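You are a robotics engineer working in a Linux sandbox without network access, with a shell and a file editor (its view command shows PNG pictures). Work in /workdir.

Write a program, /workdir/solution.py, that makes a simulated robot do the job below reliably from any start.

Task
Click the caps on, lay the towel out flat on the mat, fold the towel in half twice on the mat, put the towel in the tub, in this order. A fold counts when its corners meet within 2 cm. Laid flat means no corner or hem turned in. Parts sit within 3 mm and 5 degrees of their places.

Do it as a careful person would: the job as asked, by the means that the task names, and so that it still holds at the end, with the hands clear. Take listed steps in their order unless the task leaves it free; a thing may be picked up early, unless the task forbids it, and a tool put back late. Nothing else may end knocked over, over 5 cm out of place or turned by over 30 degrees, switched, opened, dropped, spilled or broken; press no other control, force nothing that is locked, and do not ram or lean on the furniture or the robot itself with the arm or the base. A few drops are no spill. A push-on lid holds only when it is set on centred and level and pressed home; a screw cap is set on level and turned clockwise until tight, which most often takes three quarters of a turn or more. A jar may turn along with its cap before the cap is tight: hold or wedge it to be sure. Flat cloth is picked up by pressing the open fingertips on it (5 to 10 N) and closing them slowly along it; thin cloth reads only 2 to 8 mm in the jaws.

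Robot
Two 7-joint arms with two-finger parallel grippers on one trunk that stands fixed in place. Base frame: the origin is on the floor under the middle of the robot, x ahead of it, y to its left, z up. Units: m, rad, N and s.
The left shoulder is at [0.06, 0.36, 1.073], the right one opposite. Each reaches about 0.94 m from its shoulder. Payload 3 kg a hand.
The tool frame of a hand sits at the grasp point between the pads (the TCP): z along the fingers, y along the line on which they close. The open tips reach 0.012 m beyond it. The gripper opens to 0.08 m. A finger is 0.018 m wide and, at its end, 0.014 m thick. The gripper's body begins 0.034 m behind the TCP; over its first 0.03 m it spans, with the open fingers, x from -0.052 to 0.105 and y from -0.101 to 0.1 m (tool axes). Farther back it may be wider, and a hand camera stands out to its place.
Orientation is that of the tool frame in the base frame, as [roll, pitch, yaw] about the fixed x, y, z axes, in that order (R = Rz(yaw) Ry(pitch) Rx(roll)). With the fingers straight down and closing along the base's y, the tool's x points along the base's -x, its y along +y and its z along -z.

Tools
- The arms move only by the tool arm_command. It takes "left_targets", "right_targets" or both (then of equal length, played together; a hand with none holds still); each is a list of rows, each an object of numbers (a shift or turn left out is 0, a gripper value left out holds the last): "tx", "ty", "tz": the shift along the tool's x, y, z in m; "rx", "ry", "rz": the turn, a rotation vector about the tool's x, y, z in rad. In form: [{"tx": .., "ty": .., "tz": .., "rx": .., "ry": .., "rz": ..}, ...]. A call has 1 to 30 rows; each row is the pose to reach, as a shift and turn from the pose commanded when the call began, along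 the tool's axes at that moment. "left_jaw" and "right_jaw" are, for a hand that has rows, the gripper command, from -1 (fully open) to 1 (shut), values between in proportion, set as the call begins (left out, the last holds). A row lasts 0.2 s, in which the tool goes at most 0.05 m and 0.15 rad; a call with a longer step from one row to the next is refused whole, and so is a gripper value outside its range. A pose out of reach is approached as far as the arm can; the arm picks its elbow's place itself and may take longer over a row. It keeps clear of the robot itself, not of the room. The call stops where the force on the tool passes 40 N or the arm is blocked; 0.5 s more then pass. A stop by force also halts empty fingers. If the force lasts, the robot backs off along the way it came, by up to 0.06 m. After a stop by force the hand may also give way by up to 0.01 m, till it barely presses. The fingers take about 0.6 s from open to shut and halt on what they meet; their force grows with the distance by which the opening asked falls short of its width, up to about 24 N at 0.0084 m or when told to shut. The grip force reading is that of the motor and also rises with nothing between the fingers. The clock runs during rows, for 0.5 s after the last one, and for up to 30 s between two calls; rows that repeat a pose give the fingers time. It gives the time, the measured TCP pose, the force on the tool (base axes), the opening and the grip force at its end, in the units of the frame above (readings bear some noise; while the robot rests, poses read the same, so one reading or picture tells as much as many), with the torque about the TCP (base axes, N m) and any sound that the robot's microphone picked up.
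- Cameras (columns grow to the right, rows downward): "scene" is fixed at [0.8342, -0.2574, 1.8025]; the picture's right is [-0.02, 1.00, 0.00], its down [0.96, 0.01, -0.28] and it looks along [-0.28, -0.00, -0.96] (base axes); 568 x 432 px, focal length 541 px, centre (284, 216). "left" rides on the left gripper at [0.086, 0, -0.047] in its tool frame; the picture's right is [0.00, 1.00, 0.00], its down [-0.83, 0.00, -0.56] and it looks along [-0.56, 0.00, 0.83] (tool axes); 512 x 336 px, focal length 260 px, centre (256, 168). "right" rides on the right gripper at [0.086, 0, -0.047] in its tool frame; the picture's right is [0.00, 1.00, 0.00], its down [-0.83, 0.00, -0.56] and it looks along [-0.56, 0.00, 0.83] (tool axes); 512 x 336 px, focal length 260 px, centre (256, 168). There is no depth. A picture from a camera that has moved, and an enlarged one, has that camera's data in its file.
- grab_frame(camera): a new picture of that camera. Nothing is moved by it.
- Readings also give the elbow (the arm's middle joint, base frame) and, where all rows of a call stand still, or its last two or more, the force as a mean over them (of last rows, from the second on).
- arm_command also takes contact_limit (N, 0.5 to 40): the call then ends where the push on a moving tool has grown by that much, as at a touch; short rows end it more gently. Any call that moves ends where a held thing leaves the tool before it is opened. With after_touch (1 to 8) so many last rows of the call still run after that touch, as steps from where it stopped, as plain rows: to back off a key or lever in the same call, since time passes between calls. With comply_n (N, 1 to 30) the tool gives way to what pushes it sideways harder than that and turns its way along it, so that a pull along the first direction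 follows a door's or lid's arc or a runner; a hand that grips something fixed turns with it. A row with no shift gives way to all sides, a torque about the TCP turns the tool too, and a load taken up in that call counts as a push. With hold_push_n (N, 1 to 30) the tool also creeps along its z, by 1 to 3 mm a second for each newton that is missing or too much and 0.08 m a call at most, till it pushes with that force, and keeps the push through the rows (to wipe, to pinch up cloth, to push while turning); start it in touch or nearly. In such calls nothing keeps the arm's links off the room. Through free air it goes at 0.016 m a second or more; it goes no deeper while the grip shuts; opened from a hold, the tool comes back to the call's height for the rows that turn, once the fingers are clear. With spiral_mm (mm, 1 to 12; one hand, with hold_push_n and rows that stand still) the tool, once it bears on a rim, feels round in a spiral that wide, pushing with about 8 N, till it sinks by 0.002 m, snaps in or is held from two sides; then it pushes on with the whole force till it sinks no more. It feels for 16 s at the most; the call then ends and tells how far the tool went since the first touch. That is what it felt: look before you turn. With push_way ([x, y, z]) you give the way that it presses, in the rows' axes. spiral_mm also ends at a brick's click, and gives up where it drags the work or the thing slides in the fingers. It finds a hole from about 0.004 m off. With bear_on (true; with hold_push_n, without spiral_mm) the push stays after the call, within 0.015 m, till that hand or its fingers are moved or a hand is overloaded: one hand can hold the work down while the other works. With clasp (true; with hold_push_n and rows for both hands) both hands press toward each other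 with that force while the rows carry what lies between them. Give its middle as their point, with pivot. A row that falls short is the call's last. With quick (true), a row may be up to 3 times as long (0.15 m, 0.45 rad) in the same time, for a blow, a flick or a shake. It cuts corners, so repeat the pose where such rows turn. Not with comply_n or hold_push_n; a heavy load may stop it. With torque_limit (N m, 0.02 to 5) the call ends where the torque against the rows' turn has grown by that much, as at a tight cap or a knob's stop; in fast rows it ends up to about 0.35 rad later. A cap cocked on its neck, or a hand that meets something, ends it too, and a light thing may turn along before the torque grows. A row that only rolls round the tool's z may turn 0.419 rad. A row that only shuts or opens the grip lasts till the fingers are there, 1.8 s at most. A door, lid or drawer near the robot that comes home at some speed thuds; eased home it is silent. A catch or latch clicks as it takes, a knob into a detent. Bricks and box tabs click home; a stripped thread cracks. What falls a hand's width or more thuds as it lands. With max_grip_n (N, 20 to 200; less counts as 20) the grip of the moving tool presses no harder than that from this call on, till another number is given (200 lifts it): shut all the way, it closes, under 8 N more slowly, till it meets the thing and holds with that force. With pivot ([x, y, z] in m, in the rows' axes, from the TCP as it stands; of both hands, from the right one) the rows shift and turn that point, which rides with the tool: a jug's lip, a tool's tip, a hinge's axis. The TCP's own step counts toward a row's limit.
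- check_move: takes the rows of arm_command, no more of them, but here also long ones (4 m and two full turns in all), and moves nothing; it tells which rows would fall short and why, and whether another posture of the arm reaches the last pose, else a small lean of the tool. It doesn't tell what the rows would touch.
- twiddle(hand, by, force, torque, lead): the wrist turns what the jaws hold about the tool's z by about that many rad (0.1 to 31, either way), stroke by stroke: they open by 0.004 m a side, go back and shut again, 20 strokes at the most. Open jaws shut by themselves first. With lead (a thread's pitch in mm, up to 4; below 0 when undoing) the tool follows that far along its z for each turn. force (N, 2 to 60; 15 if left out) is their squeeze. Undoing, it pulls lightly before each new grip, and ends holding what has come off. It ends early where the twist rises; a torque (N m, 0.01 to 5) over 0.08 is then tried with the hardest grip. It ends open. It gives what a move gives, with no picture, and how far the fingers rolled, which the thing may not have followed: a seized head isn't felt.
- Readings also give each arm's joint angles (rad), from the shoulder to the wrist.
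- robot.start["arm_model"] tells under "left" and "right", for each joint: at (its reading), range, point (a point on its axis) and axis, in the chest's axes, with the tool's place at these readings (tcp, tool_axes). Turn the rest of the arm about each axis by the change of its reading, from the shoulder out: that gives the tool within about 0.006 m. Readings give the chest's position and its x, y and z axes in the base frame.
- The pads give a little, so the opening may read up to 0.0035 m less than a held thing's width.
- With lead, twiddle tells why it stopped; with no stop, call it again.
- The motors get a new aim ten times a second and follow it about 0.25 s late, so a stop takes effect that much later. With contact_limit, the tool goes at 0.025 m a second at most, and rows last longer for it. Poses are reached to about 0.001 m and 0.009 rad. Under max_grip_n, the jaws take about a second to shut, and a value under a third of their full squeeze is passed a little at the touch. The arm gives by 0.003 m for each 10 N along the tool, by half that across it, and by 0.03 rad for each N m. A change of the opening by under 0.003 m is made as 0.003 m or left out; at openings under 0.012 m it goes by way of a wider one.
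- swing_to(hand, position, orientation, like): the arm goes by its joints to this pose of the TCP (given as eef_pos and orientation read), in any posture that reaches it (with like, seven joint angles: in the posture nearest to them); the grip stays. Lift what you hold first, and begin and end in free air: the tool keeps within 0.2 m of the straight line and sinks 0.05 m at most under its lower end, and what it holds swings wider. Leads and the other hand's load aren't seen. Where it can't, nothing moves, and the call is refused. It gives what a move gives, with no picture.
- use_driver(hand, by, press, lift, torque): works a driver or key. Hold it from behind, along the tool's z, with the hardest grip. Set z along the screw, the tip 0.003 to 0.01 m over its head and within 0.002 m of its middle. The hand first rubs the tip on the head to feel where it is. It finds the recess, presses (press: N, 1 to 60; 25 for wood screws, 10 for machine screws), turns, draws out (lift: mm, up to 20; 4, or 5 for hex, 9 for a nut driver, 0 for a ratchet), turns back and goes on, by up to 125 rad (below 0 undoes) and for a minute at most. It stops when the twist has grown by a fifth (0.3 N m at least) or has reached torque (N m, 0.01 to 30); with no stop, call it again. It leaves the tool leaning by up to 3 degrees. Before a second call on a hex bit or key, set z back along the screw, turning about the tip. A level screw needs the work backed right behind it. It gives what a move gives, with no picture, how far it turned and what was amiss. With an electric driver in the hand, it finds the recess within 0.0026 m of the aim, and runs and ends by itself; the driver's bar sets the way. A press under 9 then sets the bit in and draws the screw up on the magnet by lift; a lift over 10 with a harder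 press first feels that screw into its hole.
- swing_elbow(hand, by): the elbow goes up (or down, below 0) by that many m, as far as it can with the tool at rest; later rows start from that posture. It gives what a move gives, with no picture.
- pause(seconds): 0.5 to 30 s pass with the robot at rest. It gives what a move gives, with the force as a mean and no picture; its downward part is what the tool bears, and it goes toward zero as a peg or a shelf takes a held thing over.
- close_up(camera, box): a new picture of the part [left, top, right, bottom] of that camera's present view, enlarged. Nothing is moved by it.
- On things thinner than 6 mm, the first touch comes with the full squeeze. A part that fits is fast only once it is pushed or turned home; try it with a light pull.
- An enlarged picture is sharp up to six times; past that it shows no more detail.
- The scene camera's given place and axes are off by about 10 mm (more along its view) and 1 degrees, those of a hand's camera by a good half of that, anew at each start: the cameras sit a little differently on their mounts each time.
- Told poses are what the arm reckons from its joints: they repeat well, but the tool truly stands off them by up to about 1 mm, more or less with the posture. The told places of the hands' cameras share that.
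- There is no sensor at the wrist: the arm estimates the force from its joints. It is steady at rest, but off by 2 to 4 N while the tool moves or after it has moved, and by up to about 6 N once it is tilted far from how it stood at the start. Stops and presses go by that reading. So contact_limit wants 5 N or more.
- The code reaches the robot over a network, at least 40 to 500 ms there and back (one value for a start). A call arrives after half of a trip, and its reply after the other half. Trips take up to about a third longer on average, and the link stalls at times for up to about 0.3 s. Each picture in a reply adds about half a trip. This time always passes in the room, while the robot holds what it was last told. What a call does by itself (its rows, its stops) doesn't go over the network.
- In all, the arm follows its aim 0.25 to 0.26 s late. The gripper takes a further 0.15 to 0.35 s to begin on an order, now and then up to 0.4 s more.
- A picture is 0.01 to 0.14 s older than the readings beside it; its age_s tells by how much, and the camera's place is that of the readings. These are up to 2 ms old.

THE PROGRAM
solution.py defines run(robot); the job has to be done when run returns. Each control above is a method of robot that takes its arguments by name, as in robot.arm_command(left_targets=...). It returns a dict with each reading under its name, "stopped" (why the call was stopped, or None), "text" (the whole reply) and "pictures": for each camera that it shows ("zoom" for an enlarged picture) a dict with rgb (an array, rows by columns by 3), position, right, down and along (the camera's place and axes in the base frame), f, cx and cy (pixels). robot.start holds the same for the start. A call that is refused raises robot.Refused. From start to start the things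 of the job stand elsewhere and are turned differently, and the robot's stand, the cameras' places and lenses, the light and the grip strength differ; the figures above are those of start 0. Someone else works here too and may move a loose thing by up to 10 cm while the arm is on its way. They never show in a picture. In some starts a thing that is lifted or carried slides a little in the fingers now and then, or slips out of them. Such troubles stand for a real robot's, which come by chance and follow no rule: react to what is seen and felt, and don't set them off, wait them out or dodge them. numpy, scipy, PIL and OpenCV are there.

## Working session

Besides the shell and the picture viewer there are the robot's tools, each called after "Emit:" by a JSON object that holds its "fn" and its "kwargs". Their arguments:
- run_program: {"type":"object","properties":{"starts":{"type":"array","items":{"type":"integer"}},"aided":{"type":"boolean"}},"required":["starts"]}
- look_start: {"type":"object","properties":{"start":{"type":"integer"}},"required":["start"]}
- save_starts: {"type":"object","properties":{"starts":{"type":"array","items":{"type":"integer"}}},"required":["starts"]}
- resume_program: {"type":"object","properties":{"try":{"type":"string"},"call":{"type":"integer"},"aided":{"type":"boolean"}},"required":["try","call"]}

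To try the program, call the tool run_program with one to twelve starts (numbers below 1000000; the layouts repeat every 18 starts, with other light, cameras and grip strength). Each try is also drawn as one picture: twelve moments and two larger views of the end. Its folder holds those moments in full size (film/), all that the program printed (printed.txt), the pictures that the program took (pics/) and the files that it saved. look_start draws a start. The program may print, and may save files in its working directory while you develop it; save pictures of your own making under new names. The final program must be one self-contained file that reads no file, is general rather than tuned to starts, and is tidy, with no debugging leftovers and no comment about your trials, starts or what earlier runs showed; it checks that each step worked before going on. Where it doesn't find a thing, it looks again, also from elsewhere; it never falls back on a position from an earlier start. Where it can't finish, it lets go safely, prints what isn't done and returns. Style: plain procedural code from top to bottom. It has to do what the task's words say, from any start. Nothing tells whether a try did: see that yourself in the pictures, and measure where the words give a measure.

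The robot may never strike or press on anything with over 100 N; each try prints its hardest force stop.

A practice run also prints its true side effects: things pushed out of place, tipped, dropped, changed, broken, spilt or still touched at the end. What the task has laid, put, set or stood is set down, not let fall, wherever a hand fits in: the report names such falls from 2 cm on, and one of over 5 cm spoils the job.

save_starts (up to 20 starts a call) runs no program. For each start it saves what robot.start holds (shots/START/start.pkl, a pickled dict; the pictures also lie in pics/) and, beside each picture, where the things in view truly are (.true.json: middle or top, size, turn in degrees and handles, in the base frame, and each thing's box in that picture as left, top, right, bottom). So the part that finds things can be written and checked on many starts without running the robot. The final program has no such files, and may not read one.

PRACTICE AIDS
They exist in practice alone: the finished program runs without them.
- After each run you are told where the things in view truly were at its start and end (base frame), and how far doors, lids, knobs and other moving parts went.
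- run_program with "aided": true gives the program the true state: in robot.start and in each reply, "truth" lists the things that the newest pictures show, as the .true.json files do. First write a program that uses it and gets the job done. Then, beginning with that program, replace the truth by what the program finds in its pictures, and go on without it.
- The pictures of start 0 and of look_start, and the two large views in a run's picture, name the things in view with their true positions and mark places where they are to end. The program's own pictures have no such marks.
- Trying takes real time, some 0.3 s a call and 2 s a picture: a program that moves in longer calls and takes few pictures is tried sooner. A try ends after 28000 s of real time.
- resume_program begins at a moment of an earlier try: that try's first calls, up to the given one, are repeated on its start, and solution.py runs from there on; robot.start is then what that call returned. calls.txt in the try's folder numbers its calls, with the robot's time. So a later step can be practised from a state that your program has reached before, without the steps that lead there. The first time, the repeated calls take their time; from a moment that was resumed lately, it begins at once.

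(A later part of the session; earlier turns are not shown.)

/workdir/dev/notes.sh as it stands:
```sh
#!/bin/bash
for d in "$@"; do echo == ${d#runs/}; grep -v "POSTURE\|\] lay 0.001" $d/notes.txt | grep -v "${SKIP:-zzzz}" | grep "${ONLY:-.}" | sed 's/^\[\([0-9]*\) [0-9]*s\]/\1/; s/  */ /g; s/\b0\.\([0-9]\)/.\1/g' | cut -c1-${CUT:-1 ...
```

Emit:
{"fn": "run_program", "kwargs": {"starts": [1,2,4,5,6,8,10,11,12,13,14,17], "aided": true}}

```text
start 1: the program ran to its end; ended at 388 s after 223 calls; force stops 2, the hardest at 42 N; side effects: none; picture: runs/064_start1/film.png
truly, at the start (base frame, m): glue manifold middle [0.603, -0.413, 0.763], turned -91.0 degrees; yellow port cap middle [0.523, -0.399, 0.749], turned -16.0 degrees; yellow port cap middle [0.415, -0.439, 0.749], turned 48.0 degrees; yellow port cap middle [0.362, -0.449, 0.749], turned -148.0 degrees; yellow port cap middle [0.371, -0.409, 0.749], turned 178.0 degrees; towel middle [0.683, 0.158, 0.756], its own corners [[0.659, 0.152, 0.741], [0.666, 0.093, 0.78], [0.669, 0.089, 0.774], [0.68, 0.276, 0.741]], 28% lying open; mat top [0.54, -0.155, 0.741], turned -90.0 degrees; tub top [0.44, 0.17, 0.744], turned -90.0 degrees; tub middle [0.44, 0.17, 0.765], turned -90.0 degrees; scrap tray middle [0.72, -0.425, 0.755], turned -90.0 degrees; filter bell middle [0.785, -0.295, 0.777], turned -90.0 degrees; black thumb nut middle [0.815, -0.36, 0.749], turned -90.0 degrees; rubber stamp middle [0.49, 0.455, 0.918], turned -90.0 degrees; burnt screen middle [0.79, 0.005, 0.765], turned -90.0 degrees; new screen middle [0.775, -0.055, 0.765], turned -90.0 degrees; test record slip middle [0.375, 0.44, 0.881], its own corners [[0.325, 0.474, 0.88], [0.325, 0.406, 0.881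], [0.425, 0.406, 0.88], [0.425, 0.474, 0.88]], 100% lying open
truly, at the end (base frame, m): glue manifold middle [0.603, -0.413, 0.763], turned -91.0 degrees; yellow port cap middle [0.523, -0.399, 0.749], turned -16.0 degrees; yellow port cap middle [0.415, -0.439, 0.749], turned 48.0 degrees; yellow port cap middle [0.362, -0.449, 0.749], turned -148.0 degrees; yellow port cap middle [0.371, -0.409, 0.749], turned 178.0 degrees; towel middle [0.599, 0.061, 0.755], its own corners [[0.653, 0.213, 0.747], [0.588, 0.035, 0.741], [0.477, -0.07, 0.742], [0.622, -0.053, 0.742]], 37% lying open; mat top [0.54, -0.155, 0.741], turned -90.0 degrees; tub top [0.449, 0.183, 0.744], turned -90.0 degrees; test record slip middle [0.375, 0.44, 0.881], its own corners [[0.325, 0.474, 0.88], [0.325, 0.406, 0.881], [0.425, 0.406, 0.88], [0.425, 0.474, 0.88]], 100% lying open; rubber stamp middle [0.49, 0.455, 0.918], turned -90.0 degrees; new screen middle [0.775, -0.055, 0.765], turned -90.0 degrees; tub middle [0.449, 0.183, 0.765], turned -90.0 degrees; burnt screen middle [0.79, 0.005, 0.765], turned -90.0 degrees; glue filter base middle [0.795, -0.17, 0.803], turned -90.0 degrees; screen retainer middle [0.82, 0.065, 0.745], turned -90.0 degrees

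start 2: the program ran to its end; ended at 422 s after 234 calls; force stops 0; side effects: none; picture: runs/064_start2/film.png
truly, at the start (base frame, m): glue manifold middle [0.472, -0.353, 0.764], turned -76.0 degrees; yellow port cap middle [0.345, -0.493, 0.749], turned -166.0 degrees; yellow port cap middle [0.463, -0.461, 0.749], turned 159.0 degrees; yellow port cap middle [0.516, -0.494, 0.749], turned -116.0 degrees; yellow port cap middle [0.598, -0.404, 0.749], turned 155.0 degrees; towel middle [0.661, 0.234, 0.758], its own corners [[0.644, 0.229, 0.741], [0.655, 0.162, 0.757], [0.633, 0.174, 0.763], [0.666, 0.358, 0.741]], 26% lying open; mat top [0.54, -0.155, 0.741], turned -90.0 degrees; tub top [0.44, 0.17, 0.744], turned -90.0 degrees; tub middle [0.44, 0.17, 0.765], turned -90.0 degrees; scrap tray middle [0.72, -0.425, 0.755], turned -90.0 degrees; filter bell middle [0.785, -0.295, 0.777], turned -90.0 degrees
truly, at the end (base frame, m): glue manifold middle [0.472, -0.353, 0.764], turned -76.0 degrees; yellow port cap middle [0.345, -0.493, 0.749], turned -166.0 degrees; yellow port cap middle [0.463, -0.461, 0.749], turned 159.0 degrees; yellow port cap middle [0.516, -0.494, 0.749], turned -116.0 degrees; yellow port cap middle [0.598, -0.404, 0.749], turned 155.0 degrees; towel middle [0.566, -0.002, 0.746], its own corners [[0.654, 0.175, 0.741], [0.482, -0.052, 0.755], [0.439, -0.146, 0.748], [0.502, 0.043, 0.741]], 35% lying open; mat top [0.54, -0.155, 0.741], turned -90.0 degrees; tub top [0.44, 0.17, 0.744], turned -90.0 degrees; test record slip middle [0.375, 0.44, 0.881], its own corners [[0.325, 0.474, 0.88], [0.325, 0.406, 0.881], [0.425, 0.406, 0.88], [0.425, 0.474, 0.88]], 100% lying open; new screen middle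 [0.775, -0.055, 0.765], turned -90.0 degrees; tub middle [0.44, 0.17, 0.765], turned -90.0 degrees; burnt screen middle [0.79, 0.005, 0.765], turned -90.0 degrees; glue filter base middle [0.795, -0.17, 0.803], turned -90.0 degrees; filter bell middle [0.785, -0.295, 0.777], turned -90.0 degrees; screen retainer middle [0.82, 0.065, 0.745], turned -90.0 degrees

start 4: the program ran to its end; ended at 861 s after 446 calls; force stops 9, the hardest at 40 N; side effects: none; picture: runs/064_start4/film.png
truly, at the start (base frame, m): glue manifold middle [0.511, -0.686, 0.763], turned -92.0 degrees; yellow port cap middle [0.326, -0.628, 0.749], turned 34.0 degrees; yellow port cap middle [0.4, -0.68, 0.749], turned -173.0 degrees; yellow port cap middle [0.38, -0.747, 0.749], turned 62.0 degrees; yellow port cap middle [0.321, -0.747, 0.749], turned 97.0 degrees; towel middle [0.605, -0.123, 0.755], its own corners [[0.588, -0.118, 0.741], [0.568, -0.193, 0.743], [0.555, -0.166, 0.759], [0.669, -0.017, 0.741]], 28% lying open; mat top [0.49, -0.405, 0.741], turned -90.0 degrees; tub top [0.39, -0.08, 0.744], turned -90.0 degrees; burnt screen middle [0.74, -0.245, 0.765], turned -90.0 degrees; tub middle [0.39, -0.08, 0.765], turned -90.0 degrees; screen retainer middle [0.77, -0.185, 0.745], turned -90.0 degrees; new screen middle [0.725, -0.305, 0.765], turned -90.0 degrees; filter bell middle [0.735, -0.545, 0.777], turned -90.0 degrees; glue filter base middle [0.745, -0.42, 0.803], turned -90.0 degrees; scrap tray middle [0.67, -0.675, 0.755], turned -90.0 degrees
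truly, at the end (base frame, m): glue manifold middle [0.511, -0.686, 0.763], turned -92.0 degrees; yellow port cap middle [0.326, -0.628, 0.749], turned 34.0 degrees; yellow port cap middle [0.4, -0.68, 0.749], turned -173.0 degrees; yellow port cap middle [0.38, -0.747, 0.749], turned 62.0 degrees; yellow port cap middle [0.321, -0.747, 0.749], turned 97.0 degrees; towel middle [0.535, -0.26, 0.753], its own corners [[0.465, -0.206, 0.764], [0.596, -0.153, 0.741], [0.555, -0.315, 0.742], [0.463, -0.43, 0.754]], 41% lying open; mat top [0.49, -0.405, 0.741], turned -90.0 degrees; tub top [0.39, -0.08, 0.744], turned -90.0 degrees; test record slip middle [0.325, 0.19, 0.881], its own corners [[0.275, 0.224, 0.88], [0.275, 0.156, 0.881], [0.375, 0.156, 0.88], [0.375, 0.224, 0.88]], 100% lying open; test record slip middle [0.329, 0.262, 0.881], its own corners [[0.279, 0.296, 0.88], [0.279, 0.228, 0.88], [0.379, 0.228, 0.88], [0.379, 0.296, 0.88]], 100% lying open; new screen middle [0.725, -0.305, 0.765], turned -90.0 degrees; glue filter base middle [0.745, -0.42, 0.803], turned -90.0 degrees; burnt screen middle [0.74, -0.245, 0.765], turned -90.0 degrees; filter bell middle [0.735, -0.545, 0.777], turned -90.0 degrees; tub middle [0.39, -0.08, 0.765], turned -90.0 degrees; screen retainer middle [0.77, -0.185, 0.745], turned -90.0 degrees

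start 5: the program ran to its end; ended at 527 s after 310 calls; force stops 1, the hardest at 40 N; side effects: none; picture: runs/064_start5/film.png
truly, at the start (base frame, m): glue manifold middle [0.558, -0.52, 0.763], turned 146.0 degrees; yellow port cap middle [0.441, -0.486, 0.749], turned 22.0 degrees; yellow port cap middle [0.448, -0.55, 0.749], turned -56.0 degrees; yellow port cap middle [0.367, -0.464, 0.749], turned -34.0 degrees; yellow port cap middle [0.37, -0.515, 0.749], turned 44.0 degrees; towel middle [0.698, 0.085, 0.755], its own corners [[0.678, 0.092, 0.741], [0.652, 0.017, 0.745], [0.658, 0.039, 0.749], [0.776, 0.183, 0.741]], 29% lying open; mat top [0.54, -0.255, 0.741], turned -90.0 degrees; tub top [0.44, 0.07, 0.744], turned -90.0 degrees; new screen middle [0.775, -0.155, 0.765], turned -90.0 degrees; burnt screen middle [0.79, -0.095, 0.765], turned -90.0 degrees; tub middle [0.44, 0.07, 0.765], turned -90.0 degrees; screen retainer middle [0.82, -0.035, 0.745], turned -90.0 degrees; glue filter base middle [0.795, -0.27, 0.803], turned -90.0 degrees; filter bell middle [0.785, -0.395, 0.777], turned -90.0 degrees
truly, at the end (base frame, m): glue manifold middle [0.558, -0.52, 0.763], turned 146.0 degrees; yellow port cap middle [0.441, -0.486, 0.749], turned 22.0 degrees; yellow port cap middle [0.448, -0.55, 0.749], turned -56.0 degrees; yellow port cap middle [0.367, -0.464, 0.749], turned -34.0 degrees; yellow port cap middle [0.37, -0.515, 0.749], turned 44.0 degrees; towel middle [0.447, 0.069, 0.753], its own corners [[0.374, -0.008, 0.747], [0.365, 0.003, 0.751], [0.468, 0.146, 0.745], [0.375, -0.01, 0.746]], 28% lying open; mat top [0.54, -0.255, 0.741], turned -90.0 degrees; tub top [0.441, 0.074, 0.744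], turned -91.0 degrees; tub middle [0.441, 0.074, 0.765], turned -91.0 degrees; test record slip middle [0.375, 0.34, 0.881], its own corners [[0.325, 0.374, 0.88], [0.325, 0.306, 0.881], [0.425, 0.306, 0.88], [0.425, 0.374, 0.88]], 100% lying open; rubber stamp middle [0.49, 0.355, 0.918], turned -90.0 degrees; test record slip middle [0.379, 0.412, 0.881], its own corners [[0.329, 0.446, 0.88], [0.329, 0.378, 0.88], [0.429, 0.378, 0.88], [0.429, 0.446, 0.88]], 100% lying open; scrap tray middle [0.72, -0.525, 0.755], turned -90.0 degrees; ink pad middle [0.485, 0.455, 0.886], turned -88.0 degrees; bronze bush middle [0.59, 0.435, 0.912], slid to 0.0 (shut 0.0, open 0.01); filter bell middle [0.785, -0.395, 0.777], turned -90.0 degrees
truly, parts that move: bronze bush slides from 0 (shut) to 10 (open) mm: 0 at the start, 0 to 0 on the way, 0 at the end

start 6: the program ran to its end; ended at 385 s after 203 calls; force stops 0; side effects: none; picture: runs/064_start6/film.png
truly, at the start (base frame, m): glue manifold middle [0.509, -0.645, 0.763], turned -156.0 degrees; yellow port cap middle [0.399, -0.646, 0.749], turned 127.0 degrees; yellow port cap middle [0.591, -0.726, 0.749], turned -78.0 degrees; yellow port cap middle [0.301, -0.748, 0.749], turned 177.0 degrees; yellow port cap middle [0.512, -0.74, 0.749], turned -138.0 degrees; towel middle [0.624, -0.042, 0.755], its own corners [[0.601, -0.036, 0.741], [0.562, -0.103, 0.748], [0.595, -0.05, 0.765], [0.691, 0.048, 0.741]], 28% lying open; mat top [0.49, -0.405, 0.741], turned -90.0 degrees; tub top [0.39, -0.08, 0.744], turned -90.0 degrees; tub middle [0.39, -0.08, 0.765], turned -90.0 degrees; burnt screen middle [0.74, -0.245, 0.765], turned -90.0 degrees; screen retainer middle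 [0.77, -0.185, 0.745], turned -90.0 degrees; new screen middle [0.725, -0.305, 0.765], turned -90.0 degrees; test record slip middle [0.329, 0.262, 0.881], its own corners [[0.279, 0.296, 0.88], [0.279, 0.228, 0.88], [0.379, 0.228, 0.88], [0.379, 0.296, 0.88]], 100% lying open
truly, at the end (base frame, m): glue manifold middle [0.509, -0.645, 0.763], turned -156.0 degrees; yellow port cap middle [0.399, -0.646, 0.749], turned 127.0 degrees; yellow port cap middle [0.591, -0.726, 0.749], turned -78.0 degrees; yellow port cap middle [0.301, -0.748, 0.749], turned 177.0 degrees; yellow port cap middle [0.512, -0.74, 0.749], turned -138.0 degrees; towel middle [0.566, -0.195, 0.752], its own corners [[0.538, -0.323, 0.744], [0.464, -0.258, 0.751], [0.491, -0.139, 0.782], [0.521, -0.25, 0.768]], 36% lying open; mat top [0.49, -0.405, 0.741], turned -90.0 degrees; tub top [0.39, -0.08, 0.744], turned -90.0 degrees; rubber stamp middle [0.44, 0.205, 0.918], turned -90.0 degrees; test record slip middle [0.325, 0.19, 0.881], its own corners [[0.275, 0.224, 0.88], [0.275, 0.156, 0.881], [0.375, 0.156, 0.88], [0.375, 0.224, 0.88]], 100% lying open; test record slip middle [0.329, 0.262, 0.881], its own corners [[0.279, 0.296, 0.88], [0.279, 0.228, 0.88], [0.379, 0.228, 0.88], [0.379, 0.296, 0.88]], 100% lying open; new screen middle [0.725, -0.305, 0.765], turned -90.0 degrees; burnt screen middle [0.74, -0.245, 0.765], turned -90.0 degrees; tub middle [0.39, -0.08, 0.765], turned -90.0 degrees; glue filter base middle [0.745, -0.42, 0.803], turned -90.0 degrees; screen retainer middle [0.77, -0.185, 0.745], turned -90.0 degrees

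start 8: the program ran to its end; ended at 370 s after 163 calls; force stops 2, the hardest at 40 N; side effects: shop towel is still touched; picture: runs/064_start8/film.png
truly, at the start (base frame, m): glue manifold middle [0.451, -0.539, 0.763], turned -9.0 degrees; yellow port cap middle [0.357, -0.612, 0.749], turned 35.0 degrees; yellow port cap middle [0.571, -0.567, 0.749], turned 46.0 degrees; yellow port cap middle [0.414, -0.646, 0.749], turned 119.0 degrees; yellow port cap middle [0.546, -0.642, 0.749], turned 9.0 degrees; towel middle [0.588, -0.02, 0.755], its own corners [[0.57, -0.016, 0.741], [0.535, -0.076, 0.755], [0.553, -0.078, 0.753], [0.633, 0.084, 0.741]], 28% lying open; mat top [0.49, -0.305, 0.741], turned -90.0 degrees; tub top [0.39, 0.02, 0.744], turned -90.0 degrees; tub middle [0.39, 0.02, 0.765], turned -90.0 degrees; rubber stamp middle [0.44, 0.305, 0.918], turned -90.0 degrees; scrap tray middle [0.67, -0.575, 0.755], turned -90.0 degrees; burnt screen middle [0.74, -0.145, 0.765], turned -90.0 degrees; filter bell middle [0.735, -0.445, 0.777], turned -90.0 degrees; new screen middle [0.725, -0.205, 0.765], turned -90.0 degrees; test record slip middle [0.325, 0.29, 0.881], its own corners [[0.275, 0.324, 0.88], [0.275, 0.256, 0.881], [0.375, 0.256, 0.88], [0.375, 0.324, 0.88]], 100% lying open; screen retainer middle [0.77, -0.085, 0.745], turned -90.0 degrees
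truly, at the end (base frame, m): glue manifold middle [0.451, -0.539, 0.763], turned -9.0 degrees; yellow port cap middle [0.357, -0.612, 0.749], turned 35.0 degrees; yellow port cap middle [0.571, -0.567, 0.749], turned 46.0 degrees; yellow port cap middle [0.414, -0.646, 0.749], turned 119.0 degrees; yellow port cap middle [0.546, -0.642, 0.749], turned 9.0 degrees; towel middle [0.583, -0.081, 0.754], its own corners [[0.479, -0.156, 0.748], [0.573, 0.036, 0.741], [0.491, -0.085, 0.742], [0.624, -0.258, 0.742]], 39% lying open; mat top [0.49, -0.305, 0.741], turned -90.0 degrees; tub middle [0.39, 0.02, 0.765], turned -90.0 degrees; screen retainer middle [0.77, -0.085, 0.745], turned -90.0 degrees; burnt screen middle [0.74, -0.145, 0.765], turned -90.0 degrees; new screen middle [0.725, -0.205, 0.765], turned -90.0 degrees; rubber stamp middle [0.44, 0.305, 0.918], turned -90.0 degrees; stem guide block middle [0.54, 0.385, 0.895], turned -96.0 degrees; scrap tray middle [0.67, -0.575, 0.755], turned -90.0 degrees; test record slip middle [0.325, 0.29, 0.881], its own corners [[0.275, 0.324, 0.88], [0.275, 0.256, 0.881], [0.375, 0.256, 0.88], [0.375, 0.324, 0.88]], 100% lying open; filter bell middle [0.735, -0.445, 0.777], turned -90.0 degrees

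start 10: the program ran to its end; ended at 456 s after 232 calls; force stops 0; side effects: none; picture: runs/064_start10/film.png
truly, at the start (base frame, m): glue manifold middle [0.615, -0.501, 0.764], turned -143.0 degrees; yellow port cap middle [0.693, -0.644, 0.749], turned -116.0 degrees; yellow port cap middle [0.513, -0.521, 0.749], turned -1.0 degrees; yellow port cap middle [0.472, -0.533, 0.749], turned -5.0 degrees; yellow port cap middle [0.595, -0.611, 0.749], turned 43.0 degrees; towel middle [0.743, -0.022, 0.755], its own corners [[0.722, -0.019, 0.741], [0.71, -0.094, 0.744], [0.711, -0.079, 0.749], [0.802, 0.087, 0.741]], 29% lying open; mat top [0.64, -0.305, 0.741], turned -90.0 degrees; tub top [0.54, 0.02, 0.744], turned -90.0 degrees; tub middle [0.54, 0.02, 0.765], turned -90.0 degrees; test record slip middle [0.475, 0.29, 0.881], its own corners [[0.425, 0.324, 0.88], [0.425, 0.256, 0.881], [0.525, 0.256, 0.88], [0.525, 0.324, 0.88]], 100% lying open
truly, at the end (base frame, m): glue manifold middle [0.615, -0.501, 0.764], turned -143.0 degrees; yellow port cap middle [0.693, -0.644, 0.749], turned -116.0 degrees; yellow port cap middle [0.513, -0.521, 0.749], turned -1.0 degrees; yellow port cap middle [0.472, -0.533, 0.749], turned -5.0 degrees; yellow port cap middle [0.595, -0.611, 0.749], turned 43.0 degrees; towel middle [0.705, -0.238, 0.749], its own corners [[0.749, -0.433, 0.749], [0.567, -0.229, 0.742], [0.743, -0.042, 0.757], [0.68, -0.306, 0.744]], 39% lying open; mat top [0.64, -0.305, 0.741], turned -90.0 degrees; tub top [0.54, 0.02, 0.744], turned -90.0 degrees; tub middle [0.54, 0.02, 0.765], turned -90.0 degrees; new screen middle [0.875, -0.205, 0.765], turned -90.0 degrees; burnt screen middle [0.89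, -0.145, 0.765], turned -90.0 degrees; glue filter base middle [0.895, -0.32, 0.803], turned -90.0 degrees; screen retainer middle [0.92, -0.085, 0.745], turned -90.0 degrees; filter bell middle [0.885, -0.445, 0.777], turned -90.0 degrees; scrap tray middle [0.82, -0.575, 0.755], turned -90.0 degrees; black thumb nut middle [0.915, -0.51, 0.749], turned -90.0 degrees

start 11: the program ran to its end; ended at 350 s after 172 calls; force stops 2, the hardest at 40 N; side effects: none; picture: runs/064_start11/film.png
truly, at the start (base frame, m): glue manifold middle [0.615, -0.455, 0.763], turned 180.0 degrees; yellow port cap middle [0.508, -0.468, 0.749], turned 63.0 degrees; yellow port cap middle [0.428, -0.509, 0.749], turned -159.0 degrees; yellow port cap middle [0.672, -0.406, 0.749], turned -114.0 degrees; yellow port cap middle [0.582, -0.528, 0.749], turned 164.0 degrees; towel middle [0.732, 0.121, 0.756], its own corners [[0.71, 0.115, 0.741], [0.7, 0.067, 0.757], [0.713, 0.048, 0.754], [0.735, 0.238, 0.741]], 28% lying open; mat top [0.59, -0.205, 0.741], turned -90.0 degrees; tub top [0.49, 0.12, 0.744], turned -90.0 degrees; tub middle [0.49, 0.12, 0.765], turned -90.0 degrees; test record slip middle [0.425, 0.39, 0.881], its own corners [[0.375, 0.424, 0.88], [0.375, 0.356, 0.881], [0.475, 0.356, 0.88], [0.475, 0.424, 0.88]], 100% lying open; scrap tray middle [0.77, -0.475, 0.755], turned -90.0 degrees; filter bell middle [0.835, -0.345, 0.777], turned -90.0 degrees
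truly, at the end (base frame, m): glue manifold middle [0.615, -0.455, 0.763], turned 180.0 degrees; yellow port cap middle [0.672, -0.406, 0.749], turned -114.0 degrees; yellow port cap middle [0.582, -0.528, 0.749], turned 164.0 degrees; towel middle [0.569, -0.18, 0.745], its own corners [[0.452, -0.341, 0.755], [0.442, -0.086, 0.742], [0.669, -0.007, 0.741], [0.736, -0.291, 0.758]], 85% lying open; mat top [0.59, -0.205, 0.741], turned -90.0 degrees; tub top [0.49, 0.12, 0.744], turned -90.0 degrees; tub middle [0.49, 0.12, 0.765], turned -90.0 degrees; scrap tray middle [0.77, -0.475, 0.755], turned -90.0 degrees; new screen middle [0.825, -0.105, 0.765], turned -90.0 degrees; filter bell middle [0.835, -0.345, 0.777], turned -90.0 degrees; burnt screen middle [0.84, -0.045, 0.765], turned -90.0 degrees; glue filter base middle [0.845, -0.22, 0.803], turned -90.0 degrees; black thumb nut middle [0.865, -0.41, 0.749], turned -90.0 degrees; screen retainer middle [0.87, 0.015, 0.745], turned -90.0 degrees

start 12: the program ran to its end; ended at 435 s after 219 calls; force stops 1, the hardest at 42 N; side effects: none; picture: runs/064_start12/film.png
truly, at the start (base frame, m): glue manifold middle [0.667, -0.472, 0.764], turned 106.0 degrees; yellow port cap middle [0.513, -0.61, 0.749], turned 20.0 degrees; yellow port cap middle [0.471, -0.577, 0.749], turned -159.0 degrees; yellow port cap middle [0.721, -0.607, 0.749], turned 66.0 degrees; yellow port cap middle [0.465, -0.48, 0.749], turned 127.0 degrees; towel middle [0.771, 0.09, 0.756], its own corners [[0.751, 0.094, 0.741], [0.723, 0.029, 0.75], [0.724, 0.036, 0.754], [0.812, 0.195, 0.741]], 26% lying open; mat top [0.64, -0.255, 0.741], turned -90.0 degrees; tub top [0.54, 0.07, 0.744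], turned -90.0 degrees; tub middle [0.54, 0.07, 0.765], turned -90.0 degrees; burnt screen middle [0.89, -0.095, 0.765], turned -90.0 degrees; test record slip middle [0.475, 0.34, 0.881], its own corners [[0.425, 0.374, 0.88], [0.425, 0.306, 0.881], [0.525, 0.306, 0.88], [0.525, 0.374, 0.88]], 100% lying open; new screen middle [0.875, -0.155, 0.765], turned -90.0 degrees; screen retainer middle [0.92, -0.035, 0.745], turned -90.0 degrees; test record slip middle [0.479, 0.412, 0.881], its own corners [[0.429, 0.446, 0.88], [0.429, 0.378, 0.88], [0.529, 0.378, 0.88], [0.529, 0.446, 0.88]], 100% lying open; scrap tray middle [0.82, -0.525, 0.755], turned -90.0 degrees
truly, at the end (base frame, m): glue manifold middle [0.667, -0.472, 0.764], turned 106.0 degrees; yellow port cap middle [0.513, -0.61, 0.749], turned 20.0 degrees; yellow port cap middle [0.471, -0.577, 0.749], turned -159.0 degrees; yellow port cap middle [0.721, -0.607, 0.749], turned 66.0 degrees; yellow port cap middle [0.465, -0.48, 0.749], turned 127.0 degrees; towel middle [0.659, -0.093, 0.75], its own corners [[0.765, 0.05, 0.741], [0.623, -0.157, 0.753], [0.495, -0.194, 0.742], [0.683, -0.106, 0.743]], 43% lying open; mat top [0.64, -0.255, 0.741], turned -90.0 degrees; tub top [0.548, 0.086, 0.744], turned -90.0 degrees; test record slip middle [0.475, 0.34, 0.881], its own corners [[0.425, 0.374, 0.88], [0.425, 0.306, 0.881], [0.525, 0.306, 0.88], [0.525, 0.374, 0.88]], 100% lying open; test record slip middle [0.479, 0.412, 0.881], its own corners [[0.429, 0.446, 0.88], [0.429, 0.378, 0.88], [0.529, 0.378, 0.88], [0.529, 0.446, 0.88]], 100% lying open; new screen middle [0.875, -0.155, 0.765], turned -90.0 degrees; tub middle [0.548, 0.086, 0.765], turned -90.0 degrees; burnt screen middle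 [0.89, -0.095, 0.765], turned -90.0 degrees; glue filter base middle [0.895, -0.27, 0.803], turned -90.0 degrees; filter bell middle [0.885, -0.395, 0.777], turned -90.0 degrees; screen retainer middle [0.92, -0.035, 0.745], turned -90.0 degrees

start 13: the program ran to its end; ended at 819 s after 471 calls; force stops 2, the hardest at 48 N; side effects: none; picture: runs/064_start13/film.png
truly, at the start (base frame, m): glue manifold middle [0.59, -0.35, 0.764], turned -138.0 degrees; yellow port cap middle [0.32, -0.457, 0.749], turned -133.0 degrees; yellow port cap middle [0.409, -0.379, 0.749], turned -95.0 degrees; yellow port cap middle [0.572, -0.497, 0.749], turned -169.0 degrees; yellow port cap middle [0.487, -0.389, 0.749], turned -4.0 degrees; towel middle [0.668, 0.179, 0.756], its own corners [[0.645, 0.176, 0.741], [0.628, 0.117, 0.767], [0.646, 0.11, 0.758], [0.714, 0.3, 0.741]], 31% lying open; mat top [0.54, -0.155, 0.741], turned -90.0 degrees; tub top [0.44, 0.17, 0.744], turned -90.0 degrees; burnt screen middle [0.79, 0.005, 0.765], turned -90.0 degrees; new screen middle [0.775, -0.055, 0.765], turned -90.0 degrees; scrap tray middle [0.72, -0.425, 0.755], turned -90.0 degrees; tub middle [0.44, 0.17, 0.765], turned -90.0 degrees; screen retainer middle [0.82, 0.065, 0.745], turned -90.0 degrees; glue filter base middle [0.795, -0.17, 0.803], turned -90.0 degrees; filter bell middle [0.785, -0.295, 0.777], turned -90.0 degrees
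truly, at the end (base frame, m): glue manifold middle [0.59, -0.35, 0.764], turned -138.0 degrees; yellow port cap middle [0.32, -0.457, 0.749], turned -133.0 degrees; yellow port cap middle [0.409, -0.379, 0.749], turned -95.0 degrees; yellow port cap middle [0.572, -0.497, 0.749], turned -169.0 degrees; yellow port cap middle [0.487, -0.389, 0.749], turned -4.0 degrees; towel middle [0.633, 0.081, 0.755], its own corners [[0.521, 0.08, 0.777], [0.586, -0.081, 0.75], [0.634, 0.064, 0.741], [0.655, 0.185, 0.75]], 50% lying open; mat top [0.54, -0.155, 0.741], turned -90.0 degrees; tub top [0.448, 0.187, 0.744], turned -90.0 degrees; test record slip middle [0.375, 0.44, 0.881], its own corners [[0.325, 0.474, 0.88], [0.325, 0.406, 0.881], [0.425, 0.406, 0.88], [0.425, 0.474, 0.88]], 100% lying open; rubber stamp middle [0.49, 0.455, 0.918], turned -90.0 degrees; new screen middle [0.775, -0.055, 0.765], turned -90.0 degrees; burnt screen middle [0.79, 0.005, 0.765], turned -90.0 degrees; screen retainer middle [0.82, 0.065, 0.745], turned -90.0 degrees; glue filter base middle [0.795, -0.17, 0.803], turned -90.0 degrees; tub middle [0.448, 0.187, 0.765], turned -90.0 degrees; press lever middle [0.788, 0.49, 1.164], turned to -0.0 degrees (shut 0.0, open 105.0)
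truly, parts that move: press lever turns from 0 (shut) to 105 (open) degrees: -0 at the start, -0 to -0 on the way, -0 at the end

start 14: the program ran to its end; ended at 445 s after 220 calls; force stops 1, the hardest at 43 N; side effects: none; picture: runs/064_start14/film.png
truly, at the start (base frame, m): glue manifold middle [0.454, -0.49, 0.763], turned 92.0 degrees; yellow port cap middle [0.579, -0.521, 0.749], turned 92.0 degrees; yellow port cap middle [0.635, -0.436, 0.749], turned -162.0 degrees; yellow port cap middle [0.399, -0.492, 0.749], turned 37.0 degrees; yellow port cap middle [0.587, -0.446, 0.749], turned 100.0 degrees; towel middle [0.733, 0.128, 0.758], its own corners [[0.714, 0.118, 0.741], [0.708, 0.055, 0.756], [0.716, 0.069, 0.768], [0.732, 0.246, 0.741]], 26% lying open; mat top [0.59, -0.205, 0.741], turned -90.0 degrees; tub top [0.49, 0.12, 0.744], turned -90.0 degrees; tub middle [0.49, 0.12, 0.765], turned -90.0 degrees
truly, at the end (base frame, m): glue manifold middle [0.454, -0.49, 0.763], turned 92.0 degrees; yellow port cap middle [0.579, -0.521, 0.749], turned 92.0 degrees; yellow port cap middle [0.635, -0.436, 0.749], turned -162.0 degrees; yellow port cap middle [0.399, -0.492, 0.749], turned 37.0 degrees; yellow port cap middle [0.587, -0.446, 0.749], turned 100.0 degrees; towel middle [0.509, 0.131, 0.758], its own corners [[0.43, 0.052, 0.759], [0.433, 0.053, 0.747], [0.535, 0.037, 0.766], [0.504, 0.167, 0.747]], 30% lying open; mat top [0.59, -0.205, 0.741], turned -90.0 degrees; tub top [0.497, 0.134, 0.744], turned -91.0 degrees; tub middle [0.497, 0.134, 0.765], turned -91.0 degrees; scrap tray middle [0.77, -0.475, 0.755], turned -90.0 degrees
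truly, parts that move: bronze bush slides from 0 (shut) to 10 (open) mm: 0 at the start, 0 to 0 on the way, 0 at the end

start 17: the program ran to its end; ended at 437 s after 192 calls; force stops 0; side effects: shop towel is still touched; picture: runs/064_start17/film.png
truly, at the start (base frame, m): glue manifold middle [0.686, -0.446, 0.763], turned -135.0 degrees; yellow port cap middle [0.533, -0.4, 0.749], turned 4.0 degrees; yellow port cap middle [0.457, -0.408, 0.749], turned 148.0 degrees; yellow port cap middle [0.572, -0.359, 0.749], turned -165.0 degrees; yellow port cap middle [0.524, -0.499, 0.749], turned 76.0 degrees; towel middle [0.749, 0.189, 0.756], its own corners [[0.728, 0.186, 0.741], [0.739, 0.105, 0.758], [0.706, 0.155, 0.765], [0.796, 0.308, 0.741]], 28% lying open; mat top [0.64, -0.155, 0.741], turned -90.0 degrees; tub middle [0.54, 0.17, 0.765], turned -90.0 degrees; burnt screen middle [0.89, 0.005, 0.765], turned -90.0 degrees; new screen middle [0.875, -0.055, 0.765], turned -90.0 degrees; screen retainer middle [0.92, 0.065, 0.745], turned -90.0 degrees; glue filter base middle [0.895, -0.17, 0.803], turned -90.0 degrees; filter bell middle [0.885, -0.295, 0.777], turned -90.0 degrees
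truly, at the end (base frame, m): glue manifold middle [0.686, -0.446, 0.763], turned -135.0 degrees; yellow port cap middle [0.533, -0.4, 0.749], turned 4.0 degrees; yellow port cap middle [0.457, -0.408, 0.749], turned 148.0 degrees; yellow port cap middle [0.572, -0.359, 0.749], turned -165.0 degrees; yellow port cap middle [0.524, -0.499, 0.749], turned 76.0 degrees; towel middle [0.735, -0.085, 0.745], its own corners [[0.741, -0.275, 0.742], [0.657, -0.14, 0.743], [0.78, 0.095, 0.752], [0.591, -0.04, 0.742]], 54% lying open; mat top [0.64, -0.155, 0.741], turned -90.0 degrees; filter bell middle [0.885, -0.295, 0.777], turned -90.0 degrees; burnt screen middle [0.89, 0.005, 0.765], turned -90.0 degrees; glue filter base middle [0.895, -0.17, 0.803], turned -90.0 degrees; screen retainer middle [0.92, 0.065, 0.745], turned -90.0 degrees; new screen middle [0.875, -0.055, 0.765], turned -90.0 degrees; black thumb nut middle [0.915, -0.36, 0.749], turned -90.0 degrees; scrap tray middle [0.82, -0.425, 0.755], turned -90.0 degrees; tub middle [0.54, 0.17, 0.765], turned -90.0 degrees; leaflet middle [1.079, -0.155, 0.873], turned -90.0 degrees
```

```bash
cd /workdir && ONLY='SEEN 0.[789]\|SEEN 1\|did\|FAIL\|UNFIN\|CRASH\|hang \|FLAT' CUT=70 bash dev/notes.sh runs/064_start{1,2,4,5,6,8,10,11,12,13,14,17} | awk '/^==/ {print ""} {printf "%s | ", $0} ' | sed 's/\. / /g; s/SEEN //g; s/\.\]/]/g; s/did //g; s/true FLAT[^|]*/FLAT /g' | cut -c1-1500
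```

```text
== 064_start1 | 19 one | 30 hang .327 | 34 aslant | 50 hang .272 | 54 hem | 63 .956 [272 295 283 288] [3 4 2 8] bow 7.4 | 82 .992 [285 292 281 300] [4 5 3 6] bow 7.1 | 104 1.013 [293 288 292 294] [1 4 2 5] bow 5.1 | 104 FLAT | 
== 064_start2 | 19 one | 30 hang .309 | 34 aslant | 51 hang .255 | 55 hem | 67 .903 [253 301 282 273] [8 7 3 9] bow 15.4 | 86 hang .289 | 90 hem | 99 .973 [287 284 286 290] [7 6 6 5] bow 6.5 | 121 .990 [286 287 298 285] [8 2 6 1] bow 7.3 | 140 1.009 [285 294 290 297] [6 2 6 3] bow 5.6 | 140 FLAT | 207 FAILED | 
== 064_start4 | 19 one | 30 hang .325 | 34 aslant | 49 hang .272 | 53 hem | 62 .958 [274 294 285 285] [2 2 3 8] bow 7.0 | 82 .984 [285 290 280 298] [2 2 1 8] bow 7.8 | 101 .987 [293 282 293 288] [16 0 2 2] bow 15.5 | 121 hang .272 | 125 hem | 134 .948 [295 282 271 283] [7 1 4 2] bow 8.6 | 153 hang .278 | 157 hem | 166 .940 [275 298 277 281] [4 9 4 5] bow 10.7 | 185 .957 [283 292 277 284] [2 9 3 4] bow 6.9 | 204 .996 [292 293 289 288] [15 5 3 6] bow 11.6 | 223 1.010 [296 291 287 294] [13 5 1 5] bow 10.3 | 245 1.009 [295 293 287 293] [13 5 1 5] bow 9.7 | 267 1.011 [295 294 287 293] [14 3 1 5] bow 10.4 | 296 hem | 313 hang .320 | 317 aslant | 334 hang .264 | 338 hem | 347 .961 [278 296 288 280] [12 10 2 2] bow 12.6 | 366 .987 [288 292 301 275] [5 7 1 2] bow 6.2 | 385 1.015 [296 290 291 293] [4 7 6 1] bow 5.3 | 385 FLAT | 419 FAILED | 
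== 064_start5 | 19 one | 30 hang .329 | 34 aslant | 49 hang .273 | 53 hem | 83 hang .270 | 87 hem | 120 hang .266 | 124 hem | 133 .933 [253 294 280 297] [1 5 5 2] bow 29.9 | 152 .947 [269 278 289 289] [0 0 1 3] bow 12.4 | 171 .993 [276 287 292 297] [2 0 3 1] bow 12.0 | 193 1.006 [290 284 294 294] [4 1 2 0] bow 10.6 | 215 1.015 [289 291 293 294] [4 1 2 0] bow 4.3 | 215 FLAT | 
== 064_start6 | 19 one | 30 hang .328 | 34 aslant | 50 hang .275 | 54 hem | 66 .963 [275 294 288 283] [8 3 5 8] bow 12.2 | 88 .991 [287 293 284 292] [5 1 1 6] bow 5.4 | 107 1.009 [292 291 292 289] [2 2 1 5] bow 6.4 | 107 FLAT | 169 CARRY FAILED stopped in row 8 (left hand): the arm was blocked (ar | 173 FAILED | 
== 064_start8 | 19 one | 30 hang .334 | 34 aslant | 63 hang .279 | 65 CARRY FAILED stopped in row 4 (right hand): the held thing left the | 69 hem | 89 one | 102 hang .350 | 108 tips | 121 one | 140 one | 145 one | 163 one | 163 UNFINISHED the towel does not lie flat | 
== 064_start10 | 22 one | 33 hang .331 | 37 aslant | 52 hang .277 | 56 hem | 65 .955 [280 292 298 273] [16 3 11 7] bow 16.1 | 84 1.002 [286 291 292 294] [9 0 2 8] bow 8.7 | 103 1.006 [289 290 296 290] [13 3 2 6] bow 10.4 | 122 1.014 [289 292 294 294] [12 2 3 6] bow 8.0 | 141 1.019 [295 291 292 294] [14 1 2 6] bow 9.3 | 154 one | 173 one | 186 hang .364 | 192 tips | 205 one | 220 one | 232 one | 232 UNFINISHED the towel does not lie flat | 
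== 064_start11 | 19 one | 30 hang .326 | 34 aslant | 50 hang .276 | 52 CARRY FAILED stopped in row 3 (right hand): the held thing left the | 56 hem | 76 one | 87 hang .329 | 91 aslant | 106 hang .289 | 110 hem | 133 hem | 139 hem | 147 .707 [250 201 257 302] [ 1 19 7 5] bow 18.7 | 168 hang .244 | 172 hem | 172 UNFINISHED the towel does not lie flat | 
== 064_start12 | 19 one | 30 hang .327 | 34 aslant | 49 hang .272 | 53 hem | 65 .936 [271 293 272 290] [5 3 2 6] bow 9.8 | 84 .985 [286 290 281 298] [1 4 4 4] bow 5.9 | 103 1.003 [295 285 293 290] [1 3 1 1] bow 3.4 | 103 FLAT | 188 FAILED | 
== 064_start13 | 19 one | 30 hang .323 | 34 aslant | 51 hang .271 | 55 hem | 64 .914 [269 293 268 279] [2 5 6 5] bow 16.2 | 83 .956 [268 293 299 278] [8 6 5 3] bow 19.4 | 105 .973 [277 289 301 281] [13 4 3 8] bow 18.2 | 124 .993 [279 294 297 287] [10 6 1 7] bow 14.6 | 146 .997 [286 292 297 285] [14 3 2 7] bow 11.5 | 165 1.013 [288 294 294 292] [11 3 1 5] bow 7.5 | 187 1.010 [286 293 296 293] [13 3 2 6] bow 9.1 | 198 one | 209 hang .317 | 213 aslant | 219 aslant | 248 hang .261 | 252 hem | 261 .923 [264 296 269 289] [5 8 2 9] bow 12.6 | 283 .967 [280 294 272 298] [ 6 10 3 5] bow 12.9 | 302 .969 [289 287 275 289] [1 4 2 2] bow 5.5 | 322 .991 [289 296 279 290] [1 6 2 2] bow 4.9 | 344 1.002 [293 294 282 292] [3 5 1 4] bow 3.3 | 344 FLAT | 441 FAILED | 
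== 064_start14 | 37 one | 48 hang .327 | 52 aslant | 68 hang .273 | 72 hem | 81 .983 [282 296 274 299] [0 3 1 9] bow 13.9 | 103 1.006 [287 294 289 293] [1 3 0 7] bow 7.9 | 122 1.019 [294 292 287 298] [0 2 2 7] bow 7.5 | 122 FLAT | 
== 064_start17 | 19 one | 33 hang .296 | 37 hem | 69 hang .290 | 73 hem | 93 one | 104 hang .332 | 108 aslant | 123 hang .283 | 125 CARRY FAILED stopped in row 6 (left hand): the held thing left the | 129 hem | 151 one | 173 one | 188 hang .315 | 192 aslant | 192 UNFINISHED the towel does not lie flat | 
```

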